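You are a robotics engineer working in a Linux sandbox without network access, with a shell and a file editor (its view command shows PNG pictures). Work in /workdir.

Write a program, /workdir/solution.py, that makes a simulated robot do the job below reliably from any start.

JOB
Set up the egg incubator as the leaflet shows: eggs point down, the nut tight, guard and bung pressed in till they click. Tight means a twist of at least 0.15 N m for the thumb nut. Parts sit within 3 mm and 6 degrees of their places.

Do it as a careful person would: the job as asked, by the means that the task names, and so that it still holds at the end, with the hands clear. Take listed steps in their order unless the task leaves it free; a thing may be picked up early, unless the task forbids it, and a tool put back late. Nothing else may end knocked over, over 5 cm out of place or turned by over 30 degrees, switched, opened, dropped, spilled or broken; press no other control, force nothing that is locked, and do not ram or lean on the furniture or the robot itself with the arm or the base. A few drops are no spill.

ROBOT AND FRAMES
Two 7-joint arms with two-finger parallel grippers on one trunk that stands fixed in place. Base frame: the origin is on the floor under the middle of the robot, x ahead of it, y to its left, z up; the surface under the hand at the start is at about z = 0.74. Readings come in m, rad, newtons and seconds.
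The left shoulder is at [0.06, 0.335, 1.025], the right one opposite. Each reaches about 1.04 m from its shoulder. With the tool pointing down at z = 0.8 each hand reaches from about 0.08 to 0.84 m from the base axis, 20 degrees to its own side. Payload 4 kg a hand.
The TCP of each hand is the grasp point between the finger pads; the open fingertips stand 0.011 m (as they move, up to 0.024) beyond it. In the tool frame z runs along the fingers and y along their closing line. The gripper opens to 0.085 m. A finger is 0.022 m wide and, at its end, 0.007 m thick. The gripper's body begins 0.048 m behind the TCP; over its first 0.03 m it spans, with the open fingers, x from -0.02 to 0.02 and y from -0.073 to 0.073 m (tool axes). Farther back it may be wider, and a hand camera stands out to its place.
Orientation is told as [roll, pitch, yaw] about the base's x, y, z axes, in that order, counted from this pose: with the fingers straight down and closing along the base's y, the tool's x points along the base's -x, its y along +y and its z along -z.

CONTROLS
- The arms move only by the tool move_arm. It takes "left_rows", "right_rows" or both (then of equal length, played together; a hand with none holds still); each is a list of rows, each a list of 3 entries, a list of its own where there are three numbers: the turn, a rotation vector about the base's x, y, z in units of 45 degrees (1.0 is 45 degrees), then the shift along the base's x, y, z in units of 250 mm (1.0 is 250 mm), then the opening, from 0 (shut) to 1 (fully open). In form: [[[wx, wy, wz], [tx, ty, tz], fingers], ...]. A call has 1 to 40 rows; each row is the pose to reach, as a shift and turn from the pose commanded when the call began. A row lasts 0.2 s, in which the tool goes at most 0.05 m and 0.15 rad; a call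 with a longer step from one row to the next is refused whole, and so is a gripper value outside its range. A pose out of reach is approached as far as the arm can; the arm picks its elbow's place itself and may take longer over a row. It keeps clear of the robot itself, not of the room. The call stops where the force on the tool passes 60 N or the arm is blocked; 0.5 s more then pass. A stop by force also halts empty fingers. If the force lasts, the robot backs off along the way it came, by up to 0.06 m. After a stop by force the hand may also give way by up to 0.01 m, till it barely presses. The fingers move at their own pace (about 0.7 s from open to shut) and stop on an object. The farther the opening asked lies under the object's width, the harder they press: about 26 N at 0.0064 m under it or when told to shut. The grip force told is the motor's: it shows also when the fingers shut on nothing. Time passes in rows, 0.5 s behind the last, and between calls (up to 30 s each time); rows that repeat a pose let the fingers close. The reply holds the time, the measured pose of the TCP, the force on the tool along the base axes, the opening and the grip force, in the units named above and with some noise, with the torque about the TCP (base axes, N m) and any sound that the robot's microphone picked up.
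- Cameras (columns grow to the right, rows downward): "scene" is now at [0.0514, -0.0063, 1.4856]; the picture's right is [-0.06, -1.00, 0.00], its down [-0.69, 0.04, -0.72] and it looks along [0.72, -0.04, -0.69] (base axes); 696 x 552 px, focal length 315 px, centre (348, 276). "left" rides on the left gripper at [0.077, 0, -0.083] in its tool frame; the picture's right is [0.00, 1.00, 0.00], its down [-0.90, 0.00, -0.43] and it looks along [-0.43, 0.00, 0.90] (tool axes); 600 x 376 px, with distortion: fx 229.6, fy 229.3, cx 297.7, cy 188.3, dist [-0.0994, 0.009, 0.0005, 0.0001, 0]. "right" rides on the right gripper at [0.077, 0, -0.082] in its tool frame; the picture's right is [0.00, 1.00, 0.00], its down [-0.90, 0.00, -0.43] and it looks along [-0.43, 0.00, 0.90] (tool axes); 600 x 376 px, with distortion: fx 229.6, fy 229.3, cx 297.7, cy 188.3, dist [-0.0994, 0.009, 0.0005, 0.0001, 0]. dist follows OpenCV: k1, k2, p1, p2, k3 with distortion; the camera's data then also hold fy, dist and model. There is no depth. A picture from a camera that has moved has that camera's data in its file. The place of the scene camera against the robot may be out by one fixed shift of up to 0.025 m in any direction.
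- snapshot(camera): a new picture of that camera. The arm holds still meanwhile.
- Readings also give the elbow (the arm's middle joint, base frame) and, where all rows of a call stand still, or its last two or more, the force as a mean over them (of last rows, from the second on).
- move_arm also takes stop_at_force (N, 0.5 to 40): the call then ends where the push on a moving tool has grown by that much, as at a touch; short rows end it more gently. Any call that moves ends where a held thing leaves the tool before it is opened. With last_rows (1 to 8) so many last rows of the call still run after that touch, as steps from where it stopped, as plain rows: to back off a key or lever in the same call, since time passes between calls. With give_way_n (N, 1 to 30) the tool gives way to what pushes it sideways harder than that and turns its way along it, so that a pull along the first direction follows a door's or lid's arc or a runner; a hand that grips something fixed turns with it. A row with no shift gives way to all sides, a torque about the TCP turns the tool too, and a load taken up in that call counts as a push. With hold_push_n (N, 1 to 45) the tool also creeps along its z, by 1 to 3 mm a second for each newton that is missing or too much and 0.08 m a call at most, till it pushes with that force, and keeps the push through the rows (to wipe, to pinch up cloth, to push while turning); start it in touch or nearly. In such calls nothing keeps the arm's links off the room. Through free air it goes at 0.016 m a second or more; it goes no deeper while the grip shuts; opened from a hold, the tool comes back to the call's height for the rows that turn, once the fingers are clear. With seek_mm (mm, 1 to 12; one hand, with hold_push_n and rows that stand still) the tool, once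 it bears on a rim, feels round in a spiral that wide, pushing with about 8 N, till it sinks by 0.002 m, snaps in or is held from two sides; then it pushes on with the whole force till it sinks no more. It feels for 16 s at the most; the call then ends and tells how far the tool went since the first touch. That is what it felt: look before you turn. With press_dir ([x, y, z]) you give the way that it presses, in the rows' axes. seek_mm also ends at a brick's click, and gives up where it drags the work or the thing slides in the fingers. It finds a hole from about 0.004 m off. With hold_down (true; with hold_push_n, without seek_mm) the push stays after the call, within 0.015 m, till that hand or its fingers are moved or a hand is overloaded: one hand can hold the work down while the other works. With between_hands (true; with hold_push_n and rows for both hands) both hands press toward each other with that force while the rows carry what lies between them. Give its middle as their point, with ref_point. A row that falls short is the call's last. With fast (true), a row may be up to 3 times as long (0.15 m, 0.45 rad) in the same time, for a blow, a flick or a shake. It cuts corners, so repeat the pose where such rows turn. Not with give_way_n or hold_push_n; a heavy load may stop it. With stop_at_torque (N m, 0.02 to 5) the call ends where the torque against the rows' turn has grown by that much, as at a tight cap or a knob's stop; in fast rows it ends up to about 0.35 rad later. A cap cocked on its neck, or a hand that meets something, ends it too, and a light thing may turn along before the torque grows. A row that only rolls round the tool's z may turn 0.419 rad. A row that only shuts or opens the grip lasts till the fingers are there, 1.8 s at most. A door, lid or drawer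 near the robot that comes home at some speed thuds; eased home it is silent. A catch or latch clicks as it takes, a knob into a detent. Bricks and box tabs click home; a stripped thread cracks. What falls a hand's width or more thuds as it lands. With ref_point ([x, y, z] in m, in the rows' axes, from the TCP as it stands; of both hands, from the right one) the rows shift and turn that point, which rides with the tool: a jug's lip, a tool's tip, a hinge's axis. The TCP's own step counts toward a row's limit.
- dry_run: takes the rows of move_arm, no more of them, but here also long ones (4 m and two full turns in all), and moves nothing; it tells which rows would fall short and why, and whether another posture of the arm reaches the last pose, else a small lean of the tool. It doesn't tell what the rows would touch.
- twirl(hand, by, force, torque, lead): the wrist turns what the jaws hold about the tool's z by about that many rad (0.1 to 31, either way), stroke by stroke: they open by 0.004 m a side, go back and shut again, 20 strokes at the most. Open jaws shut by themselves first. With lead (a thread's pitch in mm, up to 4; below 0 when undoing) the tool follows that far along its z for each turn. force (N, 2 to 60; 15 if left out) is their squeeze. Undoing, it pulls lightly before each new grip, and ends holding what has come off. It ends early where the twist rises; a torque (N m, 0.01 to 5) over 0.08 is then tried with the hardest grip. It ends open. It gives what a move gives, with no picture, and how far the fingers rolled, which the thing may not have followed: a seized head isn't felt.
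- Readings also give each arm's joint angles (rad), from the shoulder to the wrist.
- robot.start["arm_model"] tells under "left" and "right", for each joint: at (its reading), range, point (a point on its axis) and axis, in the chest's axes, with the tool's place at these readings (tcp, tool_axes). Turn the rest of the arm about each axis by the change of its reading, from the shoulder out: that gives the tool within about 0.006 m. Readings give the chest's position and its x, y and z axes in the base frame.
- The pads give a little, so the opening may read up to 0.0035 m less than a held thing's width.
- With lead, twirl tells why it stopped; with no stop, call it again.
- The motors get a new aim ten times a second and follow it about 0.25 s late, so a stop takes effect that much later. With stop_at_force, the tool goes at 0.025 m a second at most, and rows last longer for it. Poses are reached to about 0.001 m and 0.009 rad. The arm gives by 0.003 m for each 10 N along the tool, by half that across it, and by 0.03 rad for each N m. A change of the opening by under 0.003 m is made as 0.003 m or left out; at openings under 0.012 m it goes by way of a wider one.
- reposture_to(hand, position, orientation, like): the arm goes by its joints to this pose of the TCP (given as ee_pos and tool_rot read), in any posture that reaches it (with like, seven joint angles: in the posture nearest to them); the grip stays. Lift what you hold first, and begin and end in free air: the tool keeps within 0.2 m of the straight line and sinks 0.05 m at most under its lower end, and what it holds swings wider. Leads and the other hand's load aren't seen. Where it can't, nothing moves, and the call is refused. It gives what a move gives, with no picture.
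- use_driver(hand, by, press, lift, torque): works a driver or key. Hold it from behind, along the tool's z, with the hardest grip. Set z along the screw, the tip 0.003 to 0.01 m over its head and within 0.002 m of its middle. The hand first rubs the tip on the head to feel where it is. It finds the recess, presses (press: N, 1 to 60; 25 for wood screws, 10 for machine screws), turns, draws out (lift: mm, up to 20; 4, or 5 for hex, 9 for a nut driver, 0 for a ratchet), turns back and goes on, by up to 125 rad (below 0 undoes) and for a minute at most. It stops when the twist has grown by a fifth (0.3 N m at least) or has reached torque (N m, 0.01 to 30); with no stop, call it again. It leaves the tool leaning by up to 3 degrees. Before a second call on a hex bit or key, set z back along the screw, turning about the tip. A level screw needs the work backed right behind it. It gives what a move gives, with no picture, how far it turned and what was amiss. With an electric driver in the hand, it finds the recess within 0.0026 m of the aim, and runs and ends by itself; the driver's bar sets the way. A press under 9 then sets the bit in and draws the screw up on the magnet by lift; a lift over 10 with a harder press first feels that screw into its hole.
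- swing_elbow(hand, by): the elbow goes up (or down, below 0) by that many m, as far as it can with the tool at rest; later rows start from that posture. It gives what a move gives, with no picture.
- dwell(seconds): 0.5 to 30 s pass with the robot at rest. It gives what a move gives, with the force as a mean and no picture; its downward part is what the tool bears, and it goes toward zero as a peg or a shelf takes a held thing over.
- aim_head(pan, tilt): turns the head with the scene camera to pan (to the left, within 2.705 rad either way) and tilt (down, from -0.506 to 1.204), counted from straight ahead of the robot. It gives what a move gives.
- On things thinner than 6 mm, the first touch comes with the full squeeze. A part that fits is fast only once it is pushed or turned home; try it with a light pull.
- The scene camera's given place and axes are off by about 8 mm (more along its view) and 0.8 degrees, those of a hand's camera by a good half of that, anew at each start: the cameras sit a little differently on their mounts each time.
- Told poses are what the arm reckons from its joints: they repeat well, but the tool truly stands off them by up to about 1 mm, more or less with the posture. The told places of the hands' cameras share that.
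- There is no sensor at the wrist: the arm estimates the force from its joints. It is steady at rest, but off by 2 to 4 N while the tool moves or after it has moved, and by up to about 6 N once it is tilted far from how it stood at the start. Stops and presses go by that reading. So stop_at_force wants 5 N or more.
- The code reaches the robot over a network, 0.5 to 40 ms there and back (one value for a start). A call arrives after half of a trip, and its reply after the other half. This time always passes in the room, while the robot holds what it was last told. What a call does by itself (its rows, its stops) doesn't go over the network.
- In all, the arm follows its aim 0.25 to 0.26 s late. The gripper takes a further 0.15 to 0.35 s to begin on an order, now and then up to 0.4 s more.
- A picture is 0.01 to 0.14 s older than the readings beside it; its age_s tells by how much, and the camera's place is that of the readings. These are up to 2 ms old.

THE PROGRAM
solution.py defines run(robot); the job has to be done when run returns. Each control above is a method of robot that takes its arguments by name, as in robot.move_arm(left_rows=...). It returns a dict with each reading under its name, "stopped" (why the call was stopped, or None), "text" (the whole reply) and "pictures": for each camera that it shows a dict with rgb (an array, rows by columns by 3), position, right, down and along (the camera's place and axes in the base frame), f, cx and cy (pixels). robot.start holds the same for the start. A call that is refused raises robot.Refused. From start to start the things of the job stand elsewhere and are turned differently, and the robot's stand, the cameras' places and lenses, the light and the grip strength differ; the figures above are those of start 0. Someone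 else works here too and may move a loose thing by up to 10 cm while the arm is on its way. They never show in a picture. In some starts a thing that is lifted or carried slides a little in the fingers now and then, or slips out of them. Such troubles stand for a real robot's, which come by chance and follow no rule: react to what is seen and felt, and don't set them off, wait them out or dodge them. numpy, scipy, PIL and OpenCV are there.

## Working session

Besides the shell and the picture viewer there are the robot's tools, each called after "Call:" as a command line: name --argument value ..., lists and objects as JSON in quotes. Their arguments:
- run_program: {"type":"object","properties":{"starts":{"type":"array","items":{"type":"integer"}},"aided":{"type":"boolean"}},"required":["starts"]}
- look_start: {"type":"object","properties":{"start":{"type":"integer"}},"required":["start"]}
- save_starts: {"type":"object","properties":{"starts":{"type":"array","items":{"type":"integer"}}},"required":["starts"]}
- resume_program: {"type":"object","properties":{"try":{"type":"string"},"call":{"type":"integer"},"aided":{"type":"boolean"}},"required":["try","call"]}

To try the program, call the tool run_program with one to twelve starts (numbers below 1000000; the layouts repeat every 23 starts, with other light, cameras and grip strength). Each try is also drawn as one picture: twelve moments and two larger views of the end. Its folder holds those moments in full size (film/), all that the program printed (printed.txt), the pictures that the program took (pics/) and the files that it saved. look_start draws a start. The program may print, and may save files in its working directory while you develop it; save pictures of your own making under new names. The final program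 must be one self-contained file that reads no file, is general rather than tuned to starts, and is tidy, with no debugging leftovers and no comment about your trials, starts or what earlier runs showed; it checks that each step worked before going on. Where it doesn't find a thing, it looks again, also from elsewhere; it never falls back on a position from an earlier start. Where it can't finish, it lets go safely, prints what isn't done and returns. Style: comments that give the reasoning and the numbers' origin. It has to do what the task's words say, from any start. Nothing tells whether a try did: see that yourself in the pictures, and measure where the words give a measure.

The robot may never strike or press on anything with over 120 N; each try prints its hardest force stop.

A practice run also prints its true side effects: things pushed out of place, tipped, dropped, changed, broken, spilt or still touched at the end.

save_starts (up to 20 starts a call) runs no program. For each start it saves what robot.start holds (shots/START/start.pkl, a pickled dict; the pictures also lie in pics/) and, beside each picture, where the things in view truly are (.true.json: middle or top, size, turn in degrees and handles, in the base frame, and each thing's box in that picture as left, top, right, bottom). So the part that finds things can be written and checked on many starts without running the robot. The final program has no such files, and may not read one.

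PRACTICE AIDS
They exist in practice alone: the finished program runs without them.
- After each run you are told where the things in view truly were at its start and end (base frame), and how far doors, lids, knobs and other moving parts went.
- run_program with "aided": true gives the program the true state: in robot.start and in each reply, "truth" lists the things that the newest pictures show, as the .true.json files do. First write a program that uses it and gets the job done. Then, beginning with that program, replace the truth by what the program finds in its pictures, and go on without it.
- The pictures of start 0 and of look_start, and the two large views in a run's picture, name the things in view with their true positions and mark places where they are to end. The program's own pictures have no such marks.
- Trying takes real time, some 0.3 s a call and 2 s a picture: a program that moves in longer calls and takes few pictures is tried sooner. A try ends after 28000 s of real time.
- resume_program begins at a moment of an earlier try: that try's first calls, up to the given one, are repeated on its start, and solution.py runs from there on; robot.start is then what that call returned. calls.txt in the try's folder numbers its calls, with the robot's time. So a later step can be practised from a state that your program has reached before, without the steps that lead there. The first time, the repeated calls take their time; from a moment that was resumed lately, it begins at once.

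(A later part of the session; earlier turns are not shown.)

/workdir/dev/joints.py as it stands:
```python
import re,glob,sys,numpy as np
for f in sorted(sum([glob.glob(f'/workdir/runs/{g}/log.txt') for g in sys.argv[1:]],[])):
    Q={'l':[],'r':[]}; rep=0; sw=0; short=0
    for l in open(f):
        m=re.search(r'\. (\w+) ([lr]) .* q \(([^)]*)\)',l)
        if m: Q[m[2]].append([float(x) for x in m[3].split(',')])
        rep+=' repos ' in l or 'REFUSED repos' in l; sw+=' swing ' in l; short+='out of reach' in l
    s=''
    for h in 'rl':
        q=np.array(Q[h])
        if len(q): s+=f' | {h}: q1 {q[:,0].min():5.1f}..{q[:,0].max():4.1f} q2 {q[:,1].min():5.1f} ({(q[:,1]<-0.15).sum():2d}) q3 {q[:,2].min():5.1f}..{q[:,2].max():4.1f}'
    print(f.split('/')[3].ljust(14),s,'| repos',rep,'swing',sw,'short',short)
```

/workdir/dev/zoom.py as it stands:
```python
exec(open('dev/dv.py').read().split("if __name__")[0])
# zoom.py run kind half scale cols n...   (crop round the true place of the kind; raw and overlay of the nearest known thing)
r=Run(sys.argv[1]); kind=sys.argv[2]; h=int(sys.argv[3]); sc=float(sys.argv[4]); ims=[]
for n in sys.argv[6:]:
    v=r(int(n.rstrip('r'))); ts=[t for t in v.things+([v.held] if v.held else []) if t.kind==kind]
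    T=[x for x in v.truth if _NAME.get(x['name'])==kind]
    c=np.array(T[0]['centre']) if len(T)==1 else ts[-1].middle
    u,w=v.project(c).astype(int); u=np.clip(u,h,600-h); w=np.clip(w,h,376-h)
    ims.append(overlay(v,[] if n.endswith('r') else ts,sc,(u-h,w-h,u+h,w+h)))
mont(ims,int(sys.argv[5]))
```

Call:
run_program --starts '[106,107,108,109,110,111]' --aided false

```text
start 106: the program ran to its end; ended at 816 s after 376 calls; force stops 0; side effects: none; picture: runs/024_start106/film.png
truly, at the start (base frame, m): incubator base middle [0.581, -0.009, 0.772], turned -94.0 degrees; water pot middle [0.7, 0.196, 0.758], turned 162.0 degrees; egg plate middle [0.47, -0.348, 0.757], turned 130.0 degrees; hatching egg middle [0.825, -0.376, 0.768], turned -90.0 degrees; hatching egg middle [0.782, -0.017, 0.768], turned 26.0 degrees; hatching egg middle [0.726, -0.122, 0.768], turned 86.0 degrees; hatching egg middle [0.701, -0.437, 0.768], turned 176.0 degrees; hatching egg middle [0.437, -0.107, 0.768], turned 30.0 degrees; hatching egg middle [0.682, -0.351, 0.78], turned -84.0 degrees; incubator cover middle [0.563, 0.369, 0.784], turned 26.0 degrees; thermometer middle [0.327, -0.104, 0.755], turned -93.0 degrees; pot guard middle [0.434, 0.186, 0.752], turned 49.0 degrees; thumb nut middle [0.702, -0.028, 0.751], turned 110.0 degrees; filler bung middle [0.61, 0.186, 0.75], turned -41.0 degrees; thermometer block middle [0.64, -0.425, 0.755], turned -90.0 degrees; egg stand middle [0.707, -0.286, 0.755], turned -84.0 degrees
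truly, at the end (base frame, m): incubator base middle [0.581, -0.009, 0.772], turned -94.0 degrees; water pot middle [0.588, 0.091, 0.78], turned -7.0 degrees; egg plate middle [0.58, -0.039, 0.799], turned -93.0 degrees; hatching egg middle [0.544, -0.099, 0.798], turned -48.0 degrees; hatching egg middle [0.615, 0.021, 0.798], turned -67.0 degrees; hatching egg middle [0.551, 0.024, 0.798], turned -170.0 degrees; hatching egg middle [0.612, -0.041, 0.798], turned -142.0 degrees; hatching egg middle [0.548, -0.038, 0.798], turned 27.0 degrees; hatching egg middle [0.608, -0.103, 0.798], turned 138.0 degrees; incubator cover middle [0.58, -0.01, 0.826], turned -93.0 degrees; thermometer middle [0.575, -0.105, 0.839], turned 177.0 degrees; pot guard middle [0.588, 0.091, 0.804], turned -121.0 degrees; thumb nut middle [0.577, -0.07, 0.799], turned 149.0 degrees; filler bung middle [0.586, 0.09, 0.854], turned 150.0 degrees; thermometer block middle [0.64, -0.425, 0.755], turned -90.0 degrees
Setback: the cover slipped out of the fingers.
done sim 812 cpu 54 real 688

start 107: the program ran to its end; ended at 786 s after 367 calls; force stops 0; side effects: none; picture: runs/024_start107/film.png
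truly, at the start (base frame, m): incubator base middle [0.673, -0.061, 0.772], turned 99.0 degrees; water pot middle [0.662, 0.139, 0.758], turned 165.0 degrees; egg plate middle [0.417, -0.339, 0.757], turned 173.0 degrees; hatching egg middle [0.507, -0.134, 0.768], turned 164.0 degrees; hatching egg middle [0.832, -0.32, 0.768], turned 65.0 degrees; hatching egg middle [0.748, -0.394, 0.78], turned -86.0 degrees; hatching egg middle [0.428, -0.166, 0.768], turned 12.0 degrees; hatching egg middle [0.536, -0.464, 0.768], turned -169.0 degrees; hatching egg middle [0.734, -0.498, 0.768], turned -151.0 degrees; incubator cover middle [0.673, 0.366, 0.784], turned -132.0 degrees; thermometer middle [0.925, -0.371, 0.755], turned 34.0 degrees; pot guard middle [0.509, -0.021, 0.752], turned -36.0 degrees; thumb nut middle [0.422, 0.157, 0.751], turned -56.0 degrees; filler bung middle [0.504, 0.133, 0.75], turned 12.0 degrees; egg stand middle [0.712, -0.334, 0.755], turned -86.0 degrees; thermometer block middle [0.64, -0.475, 0.755], turned -90.0 degrees
truly, at the end (base frame, m): incubator base middle [0.673, -0.061, 0.772], turned 99.0 degrees; water pot middle [0.688, -0.16, 0.78], turned 52.0 degrees; egg plate middle [0.668, -0.032, 0.799], turned 99.0 degrees; hatching egg middle [0.647, -0.098, 0.798], turned 114.0 degrees; hatching egg middle [0.69, 0.034, 0.798], turned 123.0 degrees; hatching egg middle [0.71, -0.088, 0.798], turned -109.0 degrees; hatching egg middle [0.627, 0.024, 0.798], turned 36.0 degrees; hatching egg middle [0.637, -0.037, 0.798], turned -24.0 degrees; hatching egg middle [0.7, -0.027, 0.798], turned 174.0 degrees; incubator cover middle [0.673, -0.062, 0.826], turned 99.0 degrees; thermometer middle [0.659, 0.033, 0.839], turned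 -52.0 degrees; pot guard middle [0.688, -0.16, 0.804], turned -87.0 degrees; thumb nut middle [0.664, -0.001, 0.799], turned 26.0 degrees; filler bung middle [0.688, -0.161, 0.854], turned -40.0 degrees; thermometer block middle [0.64, -0.475, 0.755], turned -90.0 degrees; cage block middle [0.52, 0.975, 0.755], turned -90.0 degrees
Setback: the egg slipped out of the fingers.
done sim 781 cpu 48 real 645

start 108: the program ran to its end; ended at 751 s after 354 calls; force stops 0; side effects: none; picture: runs/024_start108/film.png
truly, at the start (base frame, m): incubator base middle [0.505, -0.09, 0.772], turned 1.0 degrees; water pot middle [0.382, 0.054, 0.758], turned -10.0 degrees; egg plate middle [0.484, -0.293, 0.757], turned -16.0 degrees; hatching egg middle [0.755, -0.439, 0.768], turned 12.0 degrees; hatching egg middle [0.825, -0.356, 0.768], turned 107.0 degrees; hatching egg middle [0.758, -0.194, 0.768], turned -26.0 degrees; hatching egg middle [0.54, -0.453, 0.768], turned 44.0 degrees; hatching egg middle [0.678, -0.263, 0.78], turned -1.0 degrees; hatching egg middle [0.679, -0.558, 0.768], turned 40.0 degrees; incubator cover middle [0.548, 0.362, 0.784], turned 165.0 degrees; thermometer middle [0.55, -0.572, 0.755], turned -60.0 degrees; pot guard middle [0.73, 0.178, 0.752], turned -150.0 degrees; thumb nut middle [0.508, 0.125, 0.751], turned -28.0 degrees; filler bung middle [0.704, -0.051, 0.75], turned 112.0 degrees; egg stand middle [0.71, -0.325, 0.755], turned -90.0 degrees; thermometer block middle [0.64, -0.475, 0.755], turned -90.0 degrees
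truly, at the end (base frame, m): incubator base middle [0.505, -0.09, 0.772], turned 1.0 degrees; water pot middle [0.406, -0.092, 0.78], turned 51.0 degrees; egg plate middle [0.536, -0.09, 0.799], turned 1.0 degrees; hatching egg middle [0.473, -0.059, 0.798], turned 58.0 degrees; hatching egg middle [0.598, -0.122, 0.798], turned -118.0 degrees; hatching egg middle [0.597, -0.058, 0.798], turned -55.0 degrees; hatching egg middle [0.536, -0.122, 0.798], turned -119.0 degrees; hatching egg middle [0.474, -0.123, 0.798], turned 90.0 degrees; hatching egg middle [0.535, -0.058, 0.798], turned -94.0 degrees; incubator cover middle [0.506, -0.09, 0.826], turned 1.0 degrees; thermometer middle [0.601, -0.089, 0.839], turned -165.0 degrees; pot guard middle [0.406, -0.092, 0.804], turned 91.0 degrees; thumb nut middle [0.566, -0.09, 0.799], turned -59.0 degrees; filler bung middle [0.406, -0.092, 0.854], turned 112.0 degrees; thermometer block middle [0.64, -0.475, 0.755], turned -90.0 degrees; cage block middle [0.52, 0.975, 0.755], turned -90.0 degrees
done sim 747 cpu 47 real 634

start 109: the program ran to its end; ended at 887 s after 434 calls; force stops 0; side effects: none; picture: runs/024_start109/film.png
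truly, at the start (base frame, m): incubator base middle [0.639, 0.009, 0.772], turned 113.0 degrees; water pot middle [0.507, 0.26, 0.758], turned -18.0 degrees; egg plate middle [0.447, -0.277, 0.757], turned -71.0 degrees; hatching egg middle [0.742, -0.398, 0.768], turned -14.0 degrees; hatching egg middle [0.799, -0.314, 0.768], turned -78.0 degrees; hatching egg middle [0.628, -0.507, 0.768], turned -119.0 degrees; hatching egg middle [0.441, -0.061, 0.768], turned 148.0 degrees; hatching egg middle [0.543, -0.441, 0.768], turned -30.0 degrees; hatching egg middle [0.735, -0.465, 0.768], turned 86.0 degrees; incubator cover middle [0.57, 0.443, 0.784], turned -21.0 degrees; thermometer middle [0.6, -0.365, 0.769], turned -98.0 degrees; pot guard middle [0.336, 0.02, 0.752], turned -148.0 degrees; thumb nut middle [0.637, 0.209, 0.751], turned 68.0 degrees; filler bung middle [0.807, 0.235, 0.75], turned 98.0 degrees; thermometer block middle [0.599, -0.365, 0.755], turned -98.0 degrees; egg stand middle [0.71, -0.275, 0.755], turned -90.0 degrees
truly, at the end (base frame, m): incubator base middle [0.639, 0.009, 0.772], turned 113.0 degrees; water pot middle [0.678, -0.083, 0.78], turned -145.0 degrees; egg plate middle [0.627, 0.037, 0.799], turned 113.0 degrees; hatching egg middle [0.573, 0.082, 0.798], turned -142.0 degrees; hatching egg middle [0.681, -0.007, 0.798], turned -113.0 degrees; hatching egg middle [0.622, -0.032, 0.798], turned 113.0 degrees; hatching egg middle [0.656, 0.05, 0.798], turned -52.0 degrees; hatching egg middle [0.597, 0.025, 0.798], turned 128.0 degrees; hatching egg middle [0.632, 0.107, 0.798], turned 171.0 degrees; incubator cover middle [0.638, 0.01, 0.826], turned 113.0 degrees; thermometer middle [0.601, 0.097, 0.839], turned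 -82.0 degrees; pot guard middle [0.678, -0.083, 0.804], turned 160.0 degrees; thumb nut middle [0.615, 0.065, 0.799], turned 9.0 degrees; filler bung middle [0.677, -0.082, 0.854], turned 96.0 degrees; thermometer block middle [0.6, -0.365, 0.755], turned -98.0 degrees
Setback: the bung is not where it was.
done sim 882 cpu 50 real 770

start 110: the program ran to its end; ended at 754 s after 349 calls; force stops 0; side effects: none; picture: runs/024_start110/film.png
truly, at the start (base frame, m): incubator base middle [0.405, -0.075, 0.772], turned 108.0 degrees; water pot middle [0.388, 0.135, 0.758], turned 94.0 degrees; egg plate middle [0.469, -0.407, 0.757], turned -106.0 degrees; hatching egg middle [0.734, -0.186, 0.768], turned 112.0 degrees; hatching egg middle [0.823, -0.367, 0.768], turned -23.0 degrees; hatching egg middle [0.737, -0.45, 0.768], turned -115.0 degrees; hatching egg middle [0.605, -0.208, 0.768], turned 99.0 degrees; hatching egg middle [0.718, -0.083, 0.768], turned 137.0 degrees; hatching egg middle [0.582, -0.098, 0.768], turned -152.0 degrees; incubator cover middle [0.683, 0.3, 0.784], turned 163.0 degrees; thermometer middle [0.543, -0.523, 0.763], turned -172.0 degrees; pot guard middle [0.652, 0.028, 0.752], turned 176.0 degrees; thumb nut middle [0.795, -0.164, 0.751], turned 120.0 degrees; filler bung middle [0.681, 0.087, 0.75], turned -3.0 degrees
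truly, at the end (base frame, m): incubator base middle [0.405, -0.075, 0.772], turned 108.0 degrees; water pot middle [0.436, -0.169, 0.78], turned -113.0 degrees; egg plate middle [0.396, -0.046, 0.799], turned 109.0 degrees; hatching egg middle [0.345, 0.003, 0.798], turned 179.0 degrees; hatching egg middle [0.385, -0.115, 0.798], turned 86.0 degrees; hatching egg middle [0.406, 0.023, 0.798], turned 38.0 degrees; hatching egg middle [0.426, -0.035, 0.798], turned 163.0 degrees; hatching egg middle [0.446, -0.094, 0.798], turned -131.0 degrees; hatching egg middle [0.365, -0.056, 0.798], turned -103.0 degrees; incubator cover middle [0.404, -0.075, 0.826], turned 108.0 degrees; thermometer middle [0.373, 0.015, 0.839], turned -12.0 degrees; pot guard middle [0.436, -0.169, 0.804], turned 75.0 degrees; thumb nut middle [0.385, -0.017, 0.799], turned -164.0 degrees; filler bung middle [0.436, -0.17, 0.854], turned 137.0 degrees; thermometer block middle [0.627, -0.463, 0.755], turned -91.0 degrees; cage block middle [0.52, 0.975, 0.755], turned -90.0 degrees
done sim 749 cpu 47 real 633

start 111: the program ran to its end; ended at 798 s after 371 calls; force stops 0; side effects: none; picture: runs/024_start111/film.png
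truly, at the start (base frame, m): incubator base middle [0.443, -0.03, 0.772], turned -5.0 degrees; water pot middle [0.561, 0.166, 0.758], turned 4.0 degrees; egg plate middle [0.422, -0.276, 0.757], turned -117.0 degrees; hatching egg middle [0.723, 0.001, 0.768], turned 94.0 degrees; hatching egg middle [0.728, -0.513, 0.768], turned -88.0 degrees; hatching egg middle [0.754, -0.221, 0.768], turned -6.0 degrees; hatching egg middle [0.575, -0.515, 0.768], turned 104.0 degrees; hatching egg middle [0.594, -0.6, 0.768], turned 75.0 degrees; hatching egg middle [0.842, -0.386, 0.768], turned -140.0 degrees; incubator cover middle [0.63, 0.338, 0.784], turned -157.0 degrees; thermometer middle [0.734, -0.604, 0.755], turned -112.0 degrees; pot guard middle [0.679, 0.127, 0.752], turned -153.0 degrees; thumb nut middle [0.687, -0.152, 0.751], turned -6.0 degrees; filler bung middle [0.706, 0.061, 0.75], turned -64.0 degrees; egg stand middle [0.71, -0.375, 0.755], turned -90.0 degrees; thermometer block middle [0.64, -0.525, 0.755], turned -90.0 degrees
truly, at the end (base frame, m): incubator base middle [0.443, -0.03, 0.772], turned -5.0 degrees; water pot middle [0.344, -0.021, 0.78], turned 88.0 degrees; egg plate middle [0.472, -0.033, 0.799], turned -5.0 degrees; hatching egg middle [0.537, -0.006, 0.798], turned -2.0 degrees; hatching egg middle [0.408, -0.059, 0.798], turned 161.0 degrees; hatching egg middle [0.531, -0.07, 0.798], turned -86.0 degrees; hatching egg middle [0.475, -0.001, 0.798], turned -155.0 degrees; hatching egg middle [0.47, -0.065, 0.798], turned -95.0 degrees; hatching egg middle [0.414, 0.005, 0.798], turned 170.0 degrees; incubator cover middle [0.443, -0.03, 0.826], turned -5.0 degrees; thermometer middle [0.538, -0.039, 0.839], turned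 -171.0 degrees; pot guard middle [0.344, -0.021, 0.804], turned 6.0 degrees; thumb nut middle [0.503, -0.036, 0.799], turned 0.0 degrees; filler bung middle [0.344, -0.021, 0.854], turned 171.0 degrees; thermometer block middle [0.64, -0.525, 0.755], turned -90.0 degrees; queen cage middle [0.52, 0.925, 0.772], turned -90.0 degrees
done sim 794 cpu 52 real 711
```

```bash
cd /workdir && python3 dev/joints.py '024_*'; ls runs/024_start106/film | head -20; for s in 106 107 108 109 110 111; do echo "== $s"; grep -E "heard|torque asked|REFUSED|PRINT" runs/024_start$s/log.txt | sed -E 's/\(.*\) F \([^)]*\)//' | cut -c1-60,61-330 | awk '{printf "%s %s %s %s | ", $1,$2,$4,$5; n=index($0,"heard"); if(n) print substr($0,n,40); else {n=index($0," M("); if(n) print substr($0,n,90); else print substr($0,12,80)}}'; done
```

```text
024_start106    | r: q1  -0.5.. 1.3 q2   0.2 ( 0) q3  -0.7.. 1.1 | l: q1  -0.3.. 0.8 q2   0.2 ( 0) q3  -0.3.. 0.8 | repos 0 swing 0 short 0
024_start107    | r: q1  -1.0.. 0.6 q2   0.3 ( 0) q3  -0.8.. 0.5 | l: q1  -0.6.. 0.6 q2   0.2 ( 0) q3  -0.7.. 0.9 | repos 0 swing 0 short 0
024_start108    | r: q1  -1.1.. 0.9 q2   0.3 ( 0) q3  -1.0.. 0.6 | l: q1  -0.4.. 0.9 q2   0.2 ( 0) q3  -0.3.. 0.7 | repos 0 swing 0 short 0
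024_start109    | r: q1  -0.8.. 0.8 q2   0.2 ( 0) q3  -0.6.. 0.6 | l: q1  -0.5.. 0.7 q2   0.2 ( 0) q3  -0.6.. 0.6 | repos 0 swing 0 short 0
024_start110    | r: q1  -1.3.. 1.2 q2   0.2 ( 0) q3  -0.9.. 1.0 | l: q1  -0.4.. 1.1 q2   0.2 ( 0) q3  -0.2.. 0.9 | repos 0 swing 0 short 0
024_start111    | r: q1  -0.9.. 1.4 q2   0.2 ( 0) q3  -0.7.. 1.3 | l: q1  -0.5.. 1.2 q2   0.2 ( 0) q3  -0.3.. 0.8 | repos 0 swing 0 short 0
00_0s.png
01_25s.png
02_50s.png
03_89s.png
04_119s.png
05_152s.png
06_194s.png
07_290s.png
08_458s.png
09_541s.png
10_671s.png
11_816s.png
== 106
90 171.2 move_ l | heard: snap']
141 433.9 twirl r |  M(0.18,-0.07,-0.07) the twist at the wrist rose to the torque asked for ['fingers rolled:
280 645.3 Setback: the |  PRINT Setback: the cover slipped out of the fingers.
334 731.1 move_ l | heard: snap']
375 812.3 done sim |  PRINT done sim 812 cpu 54 real 688
== 107
86 150.3 move_ r | heard: snap']
137 410.9 twirl l |  M(0.18,-0.01,0.01) the twist at the wrist rose to the torque asked for ['fingers rolled: 
229 543.5 Setback: the |  PRINT Setback: the egg slipped out of the fingers.
325 690.9 move_ r | heard: snap']
366 781.2 done sim |  PRINT done sim 781 cpu 48 real 645
== 108
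89 154.9 move_ r | heard: snap']
145 407.6 twirl r |  M(-0.25,0.11,-0.04) the twist at the wrist rose to the torque asked for ['fingers rolled:
330 699.8 move_ r | heard: snap']
353 747.2 done sim |  PRINT done sim 747 cpu 47 real 634
== 109
87 158.9 move_ r | heard: snap']
139 423.6 twirl l |  M(0.08,0.03,0.13) the twist at the wrist rose to the torque asked for ['fingers rolled: 2
350 755.2 move_ r | heard: thud']
352 756.9 Setback: the |  PRINT Setback: the bung is not where it was.
384 805.5 move_ r | heard: snap']
433 881.9 done sim |  PRINT done sim 882 cpu 50 real 770
== 110
86 148.2 move_ r | heard: snap']
138 419.3 twirl r |  M(0.12,0.11,0.04) the twist at the wrist rose to the torque asked for ['fingers rolled: 2
310 675.7 move_ r | heard: snap']
348 748.6 done sim |  PRINT done sim 749 cpu 47 real 633
== 111
89 160.2 move_ l | heard: snap']
142 419.5 twirl r |  M(-0.01,0.21,0.05) the twist at the wrist rose to the torque asked for ['fingers rolled: 
329 712.4 move_ l | heard: snap']
370 794.0 done sim |  PRINT done sim 794 cpu 52 real 711
```

View /workdir/runs/024_start106/film.png

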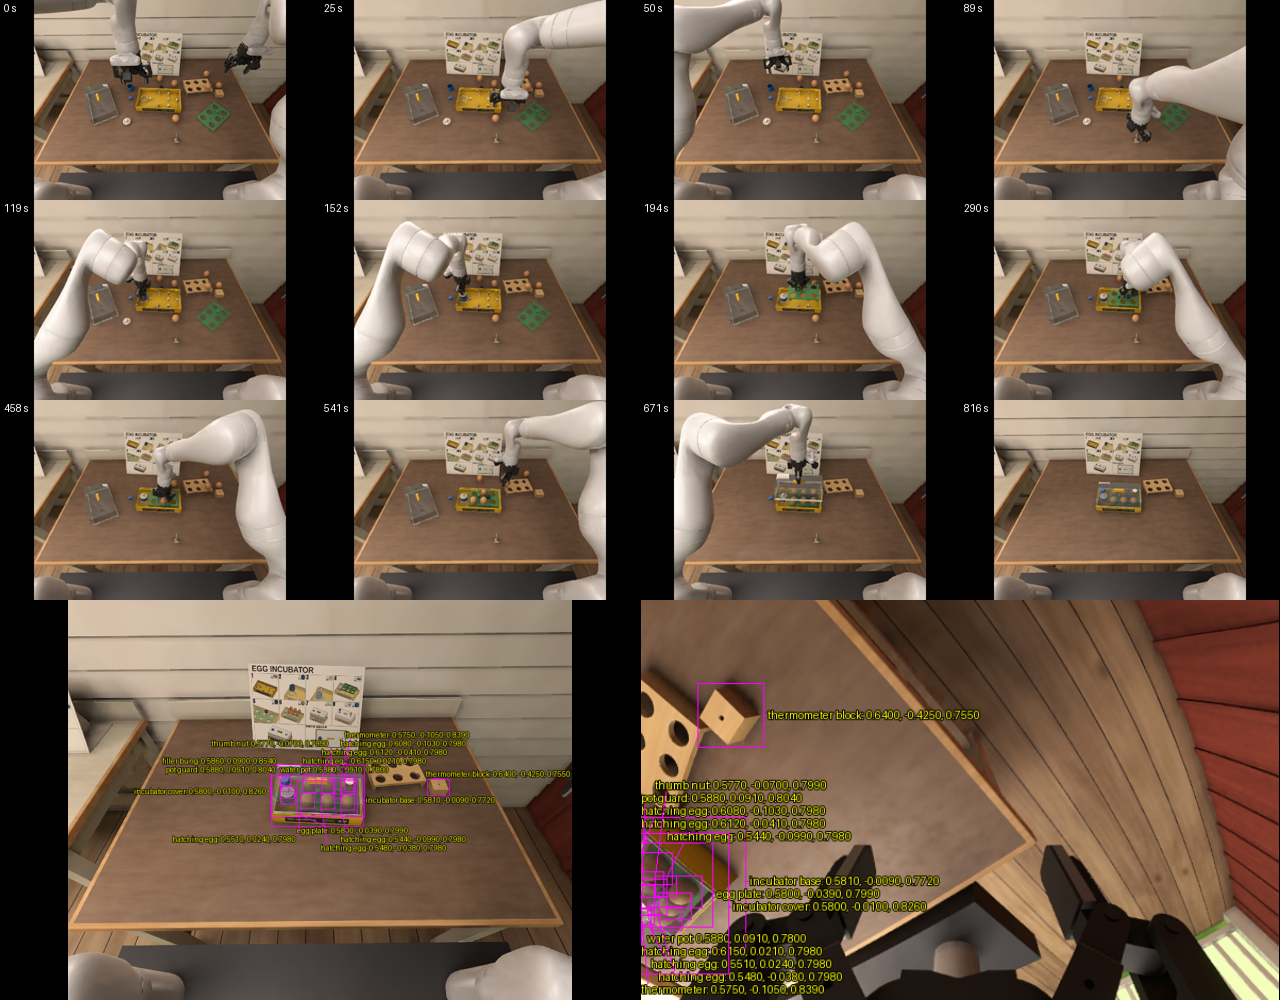

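```bash
cd /workdir && awk '$1>=322 && $1<=386' runs/024_start109/log.txt | grep -v "   thing" | cut -c1-230
```

```text
 322  718.8    . move_ r 6  (689.2,-78.7,932.2) (-0.1,8.0,-165.0) F (-0.2,0.8,0.4) op 0.0 27.9 q    
 322  718.8 PLAN bung (681.8,-80.9,852.0) right cost 1.6 w 27 room 12 Seat (679.1,-82.5,843.8) t0 0.8s
 323  721.1    . move_ r 5  (679.4,-83.4,957.1) (0.1,7.8,-141.8) F (1.1,0.3,-1.0) op 38.9 0.0 q    
 324  721.1 look right
 324  721.1 refit [324] bung:0.73(680.8,-82.8,852.0) t0.3 moved (-1.0,-1.9,0.0)
 325  722.1    . move_ r 2  (678.5,-84.3,941.9) (0.0,7.8,-141.9) F (0.0,0.5,1.1) op 38.9 0.0 q    
 326  723.0    . move_ r 2  (678.6,-84.3,931.5) (-0.2,7.4,-141.9) F (1.0,-0.1,-0.1) op 38.9 0.1 q    
 327  725.5    . move_ r 10 {'stop_at_force': 10} (678.9,-84.5,886.9) (0.0,7.8,-141.8) F (0.9,-1.6,1.8) op 38.9 0.1 q    
 328  725.5 look right
 328  725.5 refit [328] bung:0.75(679.9,-83.2,850.7) t0.5 moved (-0.9,-0.5,-1.3)
 328  725.5 refit [324, 328] bung:0.76(680.2,-83.1,851.1) t0.3 moved (-0.6,-0.4,-0.9)
 329  726.6    . move_ r 2  (677.9,-84.5,886.0) (0.0,7.8,-141.8) F (1.1,-2.1,0.0) op 38.9 0.0 q    
 330  728.6    . move_ r 1  (678.0,-84.5,886.2) (0.1,7.8,-141.8) F (0.7,-1.6,-0.5) op 26.7 20.8 q    
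 331  730.3    . move_ r 6  (677.6,-85.0,955.8) (0.1,7.8,-141.8) F (0.3,-0.5,-1.1) op 26.7 20.3 q    
 332  731.2    . move_ r 2  (677.5,-84.1,949.0) (0.1,7.8,-141.9) F (0.3,-0.1,-0.1) op 26.7 20.7 q    
 333  731.2 look right
 333  731.2 load bung:0.00(679.6,-82.5,913.9) t0.3 px 0.12 slip (-0.2,-0.2,-0.5) (-0.0,-0.4,0.0) illus (-0.3,-0.0,0.3) (0.0,-0.2,0.0) 
 333  731.2 refit [333] cover:0.68(639.1,8.4,781.2) t0.0 moved (-0.8,-1.1,-0.6)
 334  734.2    . move_ r 11 {'stop_at_force': 12} (675.4,-84.8,901.3) (-0.2,7.3,-142.4) F (-0.3,0.8,0.6) op 26.7 21.0 q    
 335  734.2 look right
 335  734.2 load bung:0.00(677.1,-83.3,866.2) t0.4 px 0.12 slip (-0.2,-0.1,-0.3) (-0.0,-0.3,0.0) illus (-0.3,-0.0,0.3) (0.0,-0.2,0.0) 
 335  734.2 refit [333, 335] cover:0.65(639.0,8.3,781.0) t0.0 moved (-0.1,-0.1,-0.2)
 336  735.5    . move_ r 2  (675.6,-85.5,897.3) (0.0,7.8,-142.3) F (-0.3,-0.4,1.0) op 26.7 21.1 q    
 337  736.5    . move_ r 2  (675.7,-85.9,893.3) (0.5,7.5,-142.3) F (-0.4,-0.7,-0.1) op 26.7 20.4 q    
 338  737.4    . move_ r 2  (674.8,-85.4,889.7) (-0.2,7.3,-141.9) F (0.9,-0.3,0.7) op 26.7 20.4 q    
 339  738.9    . move_ r 5 {'stop_at_force': 7} (675.8,-85.0,883.2) (0.1,7.8,-142.3) F (0.2,0.6,0.7) op 26.7 20.5 q    
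 339  738.9 lower bung True before (-0.7,0.1,11.5) (0.1,0.4,0.4) after (0.3,0.5,5.0) F (0.2,0.6,0.7) 
 340  740.0    . move_ r 1  (675.9,-85.0,883.4) (0.1,7.8,-142.3) F (0.2,0.6,0.7) op 33.5 0.1 q    
 341  740.0 look right
 342  741.8    . move_ r 6  (676.3,-85.4,952.9) (0.1,7.8,-142.3) F (1.5,0.1,-0.9) op 33.5 0.0 q    
 343  741.8 look right
 343  741.8 refit [341, 343] cover:0.60(639.1,8.4,781.4) t0.0 moved (0.2,0.1,0.3)
 343  741.8 inspect bung:0.68(677.9,-84.5,843.7) t0.2 off seat (0.3,-0.7,0.4) dyaw -0.0
 344  743.3    . move_ r 3  (684.3,-80.4,959.4) (0.0,7.8,-149.8) F (1.5,-2.4,-1.9) op 11.6 0.1 q    
 345  743.3 look right
 345  743.3 refit [345] bung:0.71(677.6,-84.1,843.7) t0.2 moved (-0.3,0.4,0.0)
 346  744.5    . move_ r 1  (684.3,-80.5,959.5) (0.0,7.8,-150.3) F (0.7,-2.6,-1.4) op 0.0 27.7 q    
 347  746.0    . move_ r 5  (684.3,-80.3,898.5) (0.2,8.1,-149.7) F (1.1,-0.2,1.2) op 0.0 28.4 q    
 348  747.0    . move_ r 2  (684.3,-80.3,895.1) (0.2,8.2,-149.7) F (1.0,-1.2,3.8) op 0.0 27.9 q    
 349  753.5    . move_ r 30 {'stop_at_force': 28} (692.8,-74.7,883.1) (0.1,10.2,-150.2) F (9.0,5.6,25.1) op 0.0 25.5 q    
 350  755.2    . move_ r 6  (684.0,-80.9,929.5) (-0.1,7.9,-150.2) F (1.0,0.4,0.1) op 0.0 27.8 q    ['heard: thud']
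 351  756.9    . move_ r 2  (684.3,-81.0,957.6) (-0.1,7.9,-150.2) F (1.3,-0.8,0.3) op 11.9 0.0 q    
 352  756.9 look right
 352  756.9 refit [352] LOST bung:0.71(677.6,-84.1,843.7) t0.2 rate 0.05 moved 
 352  756.9 PRINT Setback: the bung is not where it was.
 353  757.9    . move_ r 2  (684.3,-81.0,957.9) (-0.1,7.9,-150.2) F (1.3,-0.5,0.3) op 11.9 0.0 q    
 354  761.8    . move_ r 16  (677.6,-83.5,940.5) (-0.2,0.2,-48.1) F (0.4,-0.7,-0.8) op 85.3 0.1 q (0.3,1.0,-0.4,0.6,0.3,1.6,1.8)   
 355  761.8 look right
 356  765.7    . move_ r 16  (677.7,-84.3,939.5) (0.1,-0.3,-157.6) F (-0.4,0.9,1.0) op 85.3 0.1 q (0.4,1.0,-0.1,0.6,0.1,1.6,-0.0)   
 357  765.7 look right
 357  765.7 refit [357, 355] stand:0.73(710.4,-275.6,740.0) t0.0 moved (0.9,0.2,0.0)
 357  765.7 refit [357, 355] LOST bung:0.09(677.6,-84.1,843.7) t0.2 rate 0.09 moved 
 357  765.7 refit [355, 357] cover:0.70(638.5,8.8,781.4) t0.0 moved (-0.6,0.4,0.0)
 357  765.7 PLAN bung (570.4,-139.4,740.0) right cost 2.4 w 27 room 12 Seat (677.4,-83.4,843.4) t0 0.6s
 358  770.3    . move_ r 12  (566.7,-143.7,844.1) (0.0,14.9,-135.2) F (1.0,-1.4,0.3) op 38.3 0.0 q (0.1,0.7,-0.3,1.7,0.1,0.6,0.4)   
 359  770.3 look right
 359  770.3 refit [359] bung:0.55(570.0,-140.2,740.0) t0.0 moved (-0.5,-0.8,0.0)
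 360  771.2    . move_ r 2  (566.0,-144.0,830.0) (0.0,15.0,-135.2) F (0.4,-0.5,-0.2) op 38.3 0.0 q    
 361  772.9    . move_ r 2  (566.3,-143.8,819.8) (0.0,15.0,-134.7) F (1.4,0.4,0.2) op 38.3 0.1 q    
 362  775.6    . move_ r 11 {'stop_at_force': 10} (565.7,-143.9,774.2) (0.0,15.0,-135.2) F (-0.6,-1.1,0.2) op 38.3 0.1 q    
 363  775.6 look right
 363  775.6 refit [363] bung:0.53(568.8,-141.5,736.0) t1.5 moved (-1.0,-1.1,-4.0)
 363  775.6 refit [359, 363] bung:0.58(569.8,-140.6,737.7) t0.0 moved (-0.2,-0.4,-2.3)
 364  776.8    . move_ r 2  (566.9,-143.8,772.4) (0.0,15.0,-135.2) F (-0.3,-1.0,1.1) op 38.3 0.0 q    
 365  778.6    . move_ r 1  (567.0,-144.7,772.4) (0.0,15.0,-134.7) F (0.6,0.0,1.2) op 26.7 20.7 q    
 366  780.3    . move_ r 6  (566.4,-144.0,841.9) (0.1,15.0,-134.7) F (0.8,-1.7,-0.4) op 26.7 20.6 q    
 367  783.6    . move_ r 13  (672.5,-84.3,948.3) (0.0,15.1,-172.0) F (-0.6,-0.7,0.5) op 26.7 20.9 q (0.4,0.7,-0.0,1.1,0.1,1.0,-0.3)   
 368  783.6 look right
 368  783.6 load bung:0.00(677.4,-83.6,913.6) t0.1 px 0.62 slip (1.0,0.1,2.8) (-0.0,1.0,-0.0) illus (-1.0,-0.0,1.0) (0.0,-0.6,0.0) 
 368  783.6 refit [368] cover:0.66(638.5,9.3,781.6) t0.0 moved (-0.0,0.6,0.2)
 369  786.5    . move_ r 11 {'stop_at_force': 12} (672.6,-83.3,900.7) (0.1,15.1,-171.9) F (1.4,-1.4,0.4) op 26.7 20.3 q    
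 370  786.5 look right
 370  786.5 load bung:0.00(677.5,-82.7,866.0) t0.2 px 0.65 slip (0.9,0.0,2.8) (-0.0,0.9,-0.0) illus (-1.0,-0.0,1.0) (0.0,-0.6,0.0) 
 370  786.5 refit [368, 370] cover:0.68(638.3,9.0,781.6) t0.0 moved (-0.2,-0.4,-0.0)
 371  787.8    . move_ r 2  (672.6,-84.6,897.6) (0.0,15.1,-172.0) F (0.2,-0.3,1.7) op 26.7 20.5 q    
 372  788.7    . move_ r 2  (672.3,-83.2,894.0) (0.0,15.1,-171.5) F (0.0,-0.5,1.4) op 26.7 20.8 q    
 373  789.6    . move_ r 2  (672.8,-84.2,889.5) (0.0,15.1,-171.5) F (-0.2,0.8,1.0) op 26.7 20.8 q    
 374  791.1    . move_ r 5 {'stop_at_force': 7} (672.9,-83.7,883.4) (0.1,14.6,-172.0) F (1.6,-0.5,0.6) op 26.7 20.7 q    
 374  791.1 lower bung True before (0.4,-0.4,11.3) (0.0,-0.1,0.3) after (0.5,0.1,5.2) F (1.6,-0.5,0.6) 
 375  792.2    . move_ r 1  (672.2,-83.6,882.1) (-0.3,14.7,-172.1) F (0.1,-1.1,-1.0) op 33.5 0.1 q    
 376  792.2 look right
 377  794.0    . move_ r 6  (672.0,-83.9,952.9) (-0.3,14.8,-172.1) F (1.5,-0.3,-1.1) op 33.5 0.1 q    
 378  794.0 look right
 378  794.0 refit [376, 378] cover:0.65(638.8,8.9,781.5) t0.0 moved (0.4,-0.1,-0.1)
 378  794.0 inspect bung:0.86(677.4,-83.0,852.1) t0.4 off seat (-0.4,0.2,8.7) dyaw -0.0
 379  795.9    . move_ r 5  (684.3,-78.9,967.5) (0.1,8.0,-149.9) F (0.3,-1.0,-0.8) op 11.6 0.1 q    
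 380  795.9 look right
 380  795.9 refit [380] bung:0.76(677.4,-82.6,852.1) t0.4 moved (-0.0,0.4,0.0)
 381  797.1    . move_ r 1  (683.3,-78.9,967.1) (0.1,8.0,-149.9) F (-0.4,-0.7,-0.9) op 0.0 28.0 q    
 382  798.4    . move_ r 4  (684.3,-78.4,907.4) (0.1,7.9,-149.9) F (0.1,0.0,0.0) op 0.0 28.6 q    
 383  799.3    . move_ r 2  (684.2,-79.0,901.0) (-0.3,8.1,-150.5) F (0.3,0.7,0.0) op 0.0 28.1 q    
 384  805.5    . move_ r 28 {'stop_at_force': 28} (685.4,-78.7,888.9) (0.3,8.3,-149.7) F (-4.5,-2.8,24.3) op 0.0 25.4 q    ['heard: snap']
 385  807.2    . move_ r 6  (683.5,-78.3,940.0) (0.0,7.8,-149.7) F (-0.5,-0.3,-1.6) op 0.0 28.2 q    
 385  807.2 STEP 13 the thermometer cpu 48 real 687
 385  807.2 PLAN thermometer (600.4,-364.6,744.0) right cost 2.2 w 30 room 12 Seat (601.7,96.4,816.5) t0 0.4s
 386  810.0    . move_ r 9  (597.7,-367.2,874.4) (0.2,7.8,-134.9) F (1.7,-0.6,0.8) op 42.4 0.2 q (-0.3,0.7,-0.3,1.5,0.1,0.9,0.8)   
```

```bash
cd /workdir && awk '$1>=296 && $1<=322' runs/024_start109/log.txt | grep -v "   thing" | cut -c1-230; python3 dev/zoom.py 024_start109 bung 45 5 4 308 311 313 324 328 341 343 345 2>&1 | tail -3
```

```text
 296  673.8    . move_ l 12  (674.7,-79.9,947.5) (-0.2,14.7,143.1) F (-0.3,0.3,-0.6) op 26.7 20.6 q (0.6,1.0,0.1,0.7,-0.1,1.3,0.1)   
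 297  673.8 look left
 297  673.8 load bung:0.00(678.8,-82.9,914.3) t0.1 px 0.17 slip (-0.2,0.1,-0.3) (0.0,-0.2,0.0) illus (0.3,0.0,-0.3) (-0.0,0.2,-0.0) 
 297  673.8 refit [297] cover:0.80(640.0,9.4,782.0) t0.0 moved (0.1,0.3,-0.1)
 298  676.7    . move_ l 11 {'stop_at_force': 12} (675.2,-79.8,899.8) (-0.2,14.7,143.1) F (-0.5,0.6,1.3) op 26.7 20.5 q    
 299  676.7 look left
 299  676.7 load bung:0.00(679.3,-82.8,866.6) t0.1 px 0.22 slip (-0.1,0.1,-0.0) (0.0,-0.1,0.0) illus (0.3,0.0,-0.3) (-0.0,0.2,-0.0) 
 299  676.7 refit [297, 299] cover:0.72(639.8,9.5,781.9) t0.0 moved (-0.3,0.1,-0.1)
 300  677.9    . move_ l 2  (674.8,-79.5,896.5) (-0.2,14.7,143.1) F (-0.4,-0.1,1.2) op 26.7 20.4 q    
 301  678.8    . move_ l 2  (675.1,-78.8,892.5) (-0.5,15.1,143.5) F (0.5,-0.8,0.1) op 26.7 20.8 q    
 302  679.7    . move_ l 2  (675.0,-80.1,888.7) (-0.1,14.7,143.1) F (0.5,0.1,0.3) op 26.7 20.2 q    
 303  681.2    . move_ l 5 {'stop_at_force': 7} (675.3,-79.5,883.6) (-0.2,14.8,143.1) F (-0.5,0.2,3.7) op 26.7 20.7 q    
 303  681.2 lower bung True before (0.1,-0.6,11.6) (-0.1,0.1,-0.1) after (0.4,-0.0,6.5) F (-0.5,0.2,3.7) 
 304  682.7    . move_ l 1  (675.0,-78.6,881.4) (-0.4,14.6,143.1) F (0.8,-0.6,0.9) op 33.5 0.1 q    
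 305  682.7 look left
 306  684.4    . move_ l 6  (674.8,-79.3,951.1) (-0.4,14.6,143.1) F (-0.1,0.3,-0.2) op 33.5 0.0 q    
 307  684.4 look left
 307  684.4 refit [305, 307] cover:0.66(639.9,9.5,781.8) t0.0 moved (0.1,-0.1,-0.1)
 307  684.4 inspect bung:0.76(678.7,-82.3,852.0) t0.3 off seat (-0.4,0.1,8.2) dyaw -0.0
 308  689.1    . move_ l 19  (400.2,621.5,979.8) (0.2,-0.1,-139.9) F (0.8,0.0,-0.9) op 33.5 0.1 q (-0.3,0.4,0.6,1.6,-0.2,1.2,0.2)   
 309  693.1    . move_ r 16  (686.3,-80.2,967.7) (0.0,8.0,-165.0) F (-0.2,1.0,0.4) op 11.9 0.0 q (0.4,0.9,-0.1,0.8,0.1,1.4,-0.2)   
 310  693.1 look right
 310  693.1 refit [310] bung:0.79(679.4,-82.7,852.0) t0.3 moved (0.6,-0.4,0.0)
 311  694.3    . move_ r 1  (686.3,-80.4,967.6) (0.0,8.0,-165.0) F (-0.3,1.1,0.3) op 0.0 28.2 q    
 312  695.8    . move_ r 5  (687.0,-80.8,907.1) (0.0,8.0,-165.0) F (0.4,0.1,0.3) op 0.0 27.1 q    
 313  696.7    . move_ r 2  (685.7,-80.9,902.0) (0.0,8.0,-165.0) F (1.5,0.0,0.1) op 0.0 27.2 q    
 314  703.1    . move_ r 29 {'stop_at_force': 28} (690.6,-80.0,893.4) (0.0,9.0,-165.0) F (1.9,0.1,3.9) op 0.0 27.4 q   stopped in row 29 (right hand): the force on the tool changed by as much as was asked; the commanded pose now  
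 315  704.8    . move_ r 6  (690.1,-80.0,961.5) (0.0,8.9,-165.0) F (1.4,-1.6,-0.4) op 0.0 27.7 q    
 316  706.3    . move_ r 2  (686.5,-80.9,966.7) (-0.1,8.0,-165.0) F (0.4,0.3,0.1) op 11.9 0.0 q    
 317  706.3 look right
 317  706.3 refit [317] bung:0.70(681.8,-80.9,852.0) t0.3 moved (2.5,1.8,0.0)
 318  707.5    . move_ r 1  (686.5,-80.9,966.6) (-0.1,8.0,-165.0) F (0.4,0.1,0.1) op 0.0 28.7 q    
 319  708.8    . move_ r 4  (688.7,-78.9,907.8) (-0.1,8.0,-165.0) F (0.4,0.8,1.0) op 0.0 28.3 q    
 320  709.7    . move_ r 2  (689.5,-79.2,901.1) (0.4,7.9,-165.0) F (0.2,1.5,0.6) op 0.0 27.7 q    
 321  717.0    . move_ r 34 {'stop_at_force': 40} (692.7,-77.7,892.8) (-0.2,9.0,-165.2) F (-2.8,-4.0,38.3) op 0.0 24.7 q    
 322  718.8    . move_ r 6  (689.2,-78.7,932.2) (-0.1,8.0,-165.0) F (-0.2,0.8,0.4) op 0.0 27.9 q    
 322  718.8 PLAN bung (681.8,-80.9,852.0) right cost 1.6 w 27 room 12 Seat (679.1,-82.5,843.8) t0 0.8s
    v=r(int(n.rstrip('r'))); ts=[t for t in v.things+([v.held] if v.held else []) if t.kind==kind]
  File "<string>", line 17, in __call__
KeyError: 308
```

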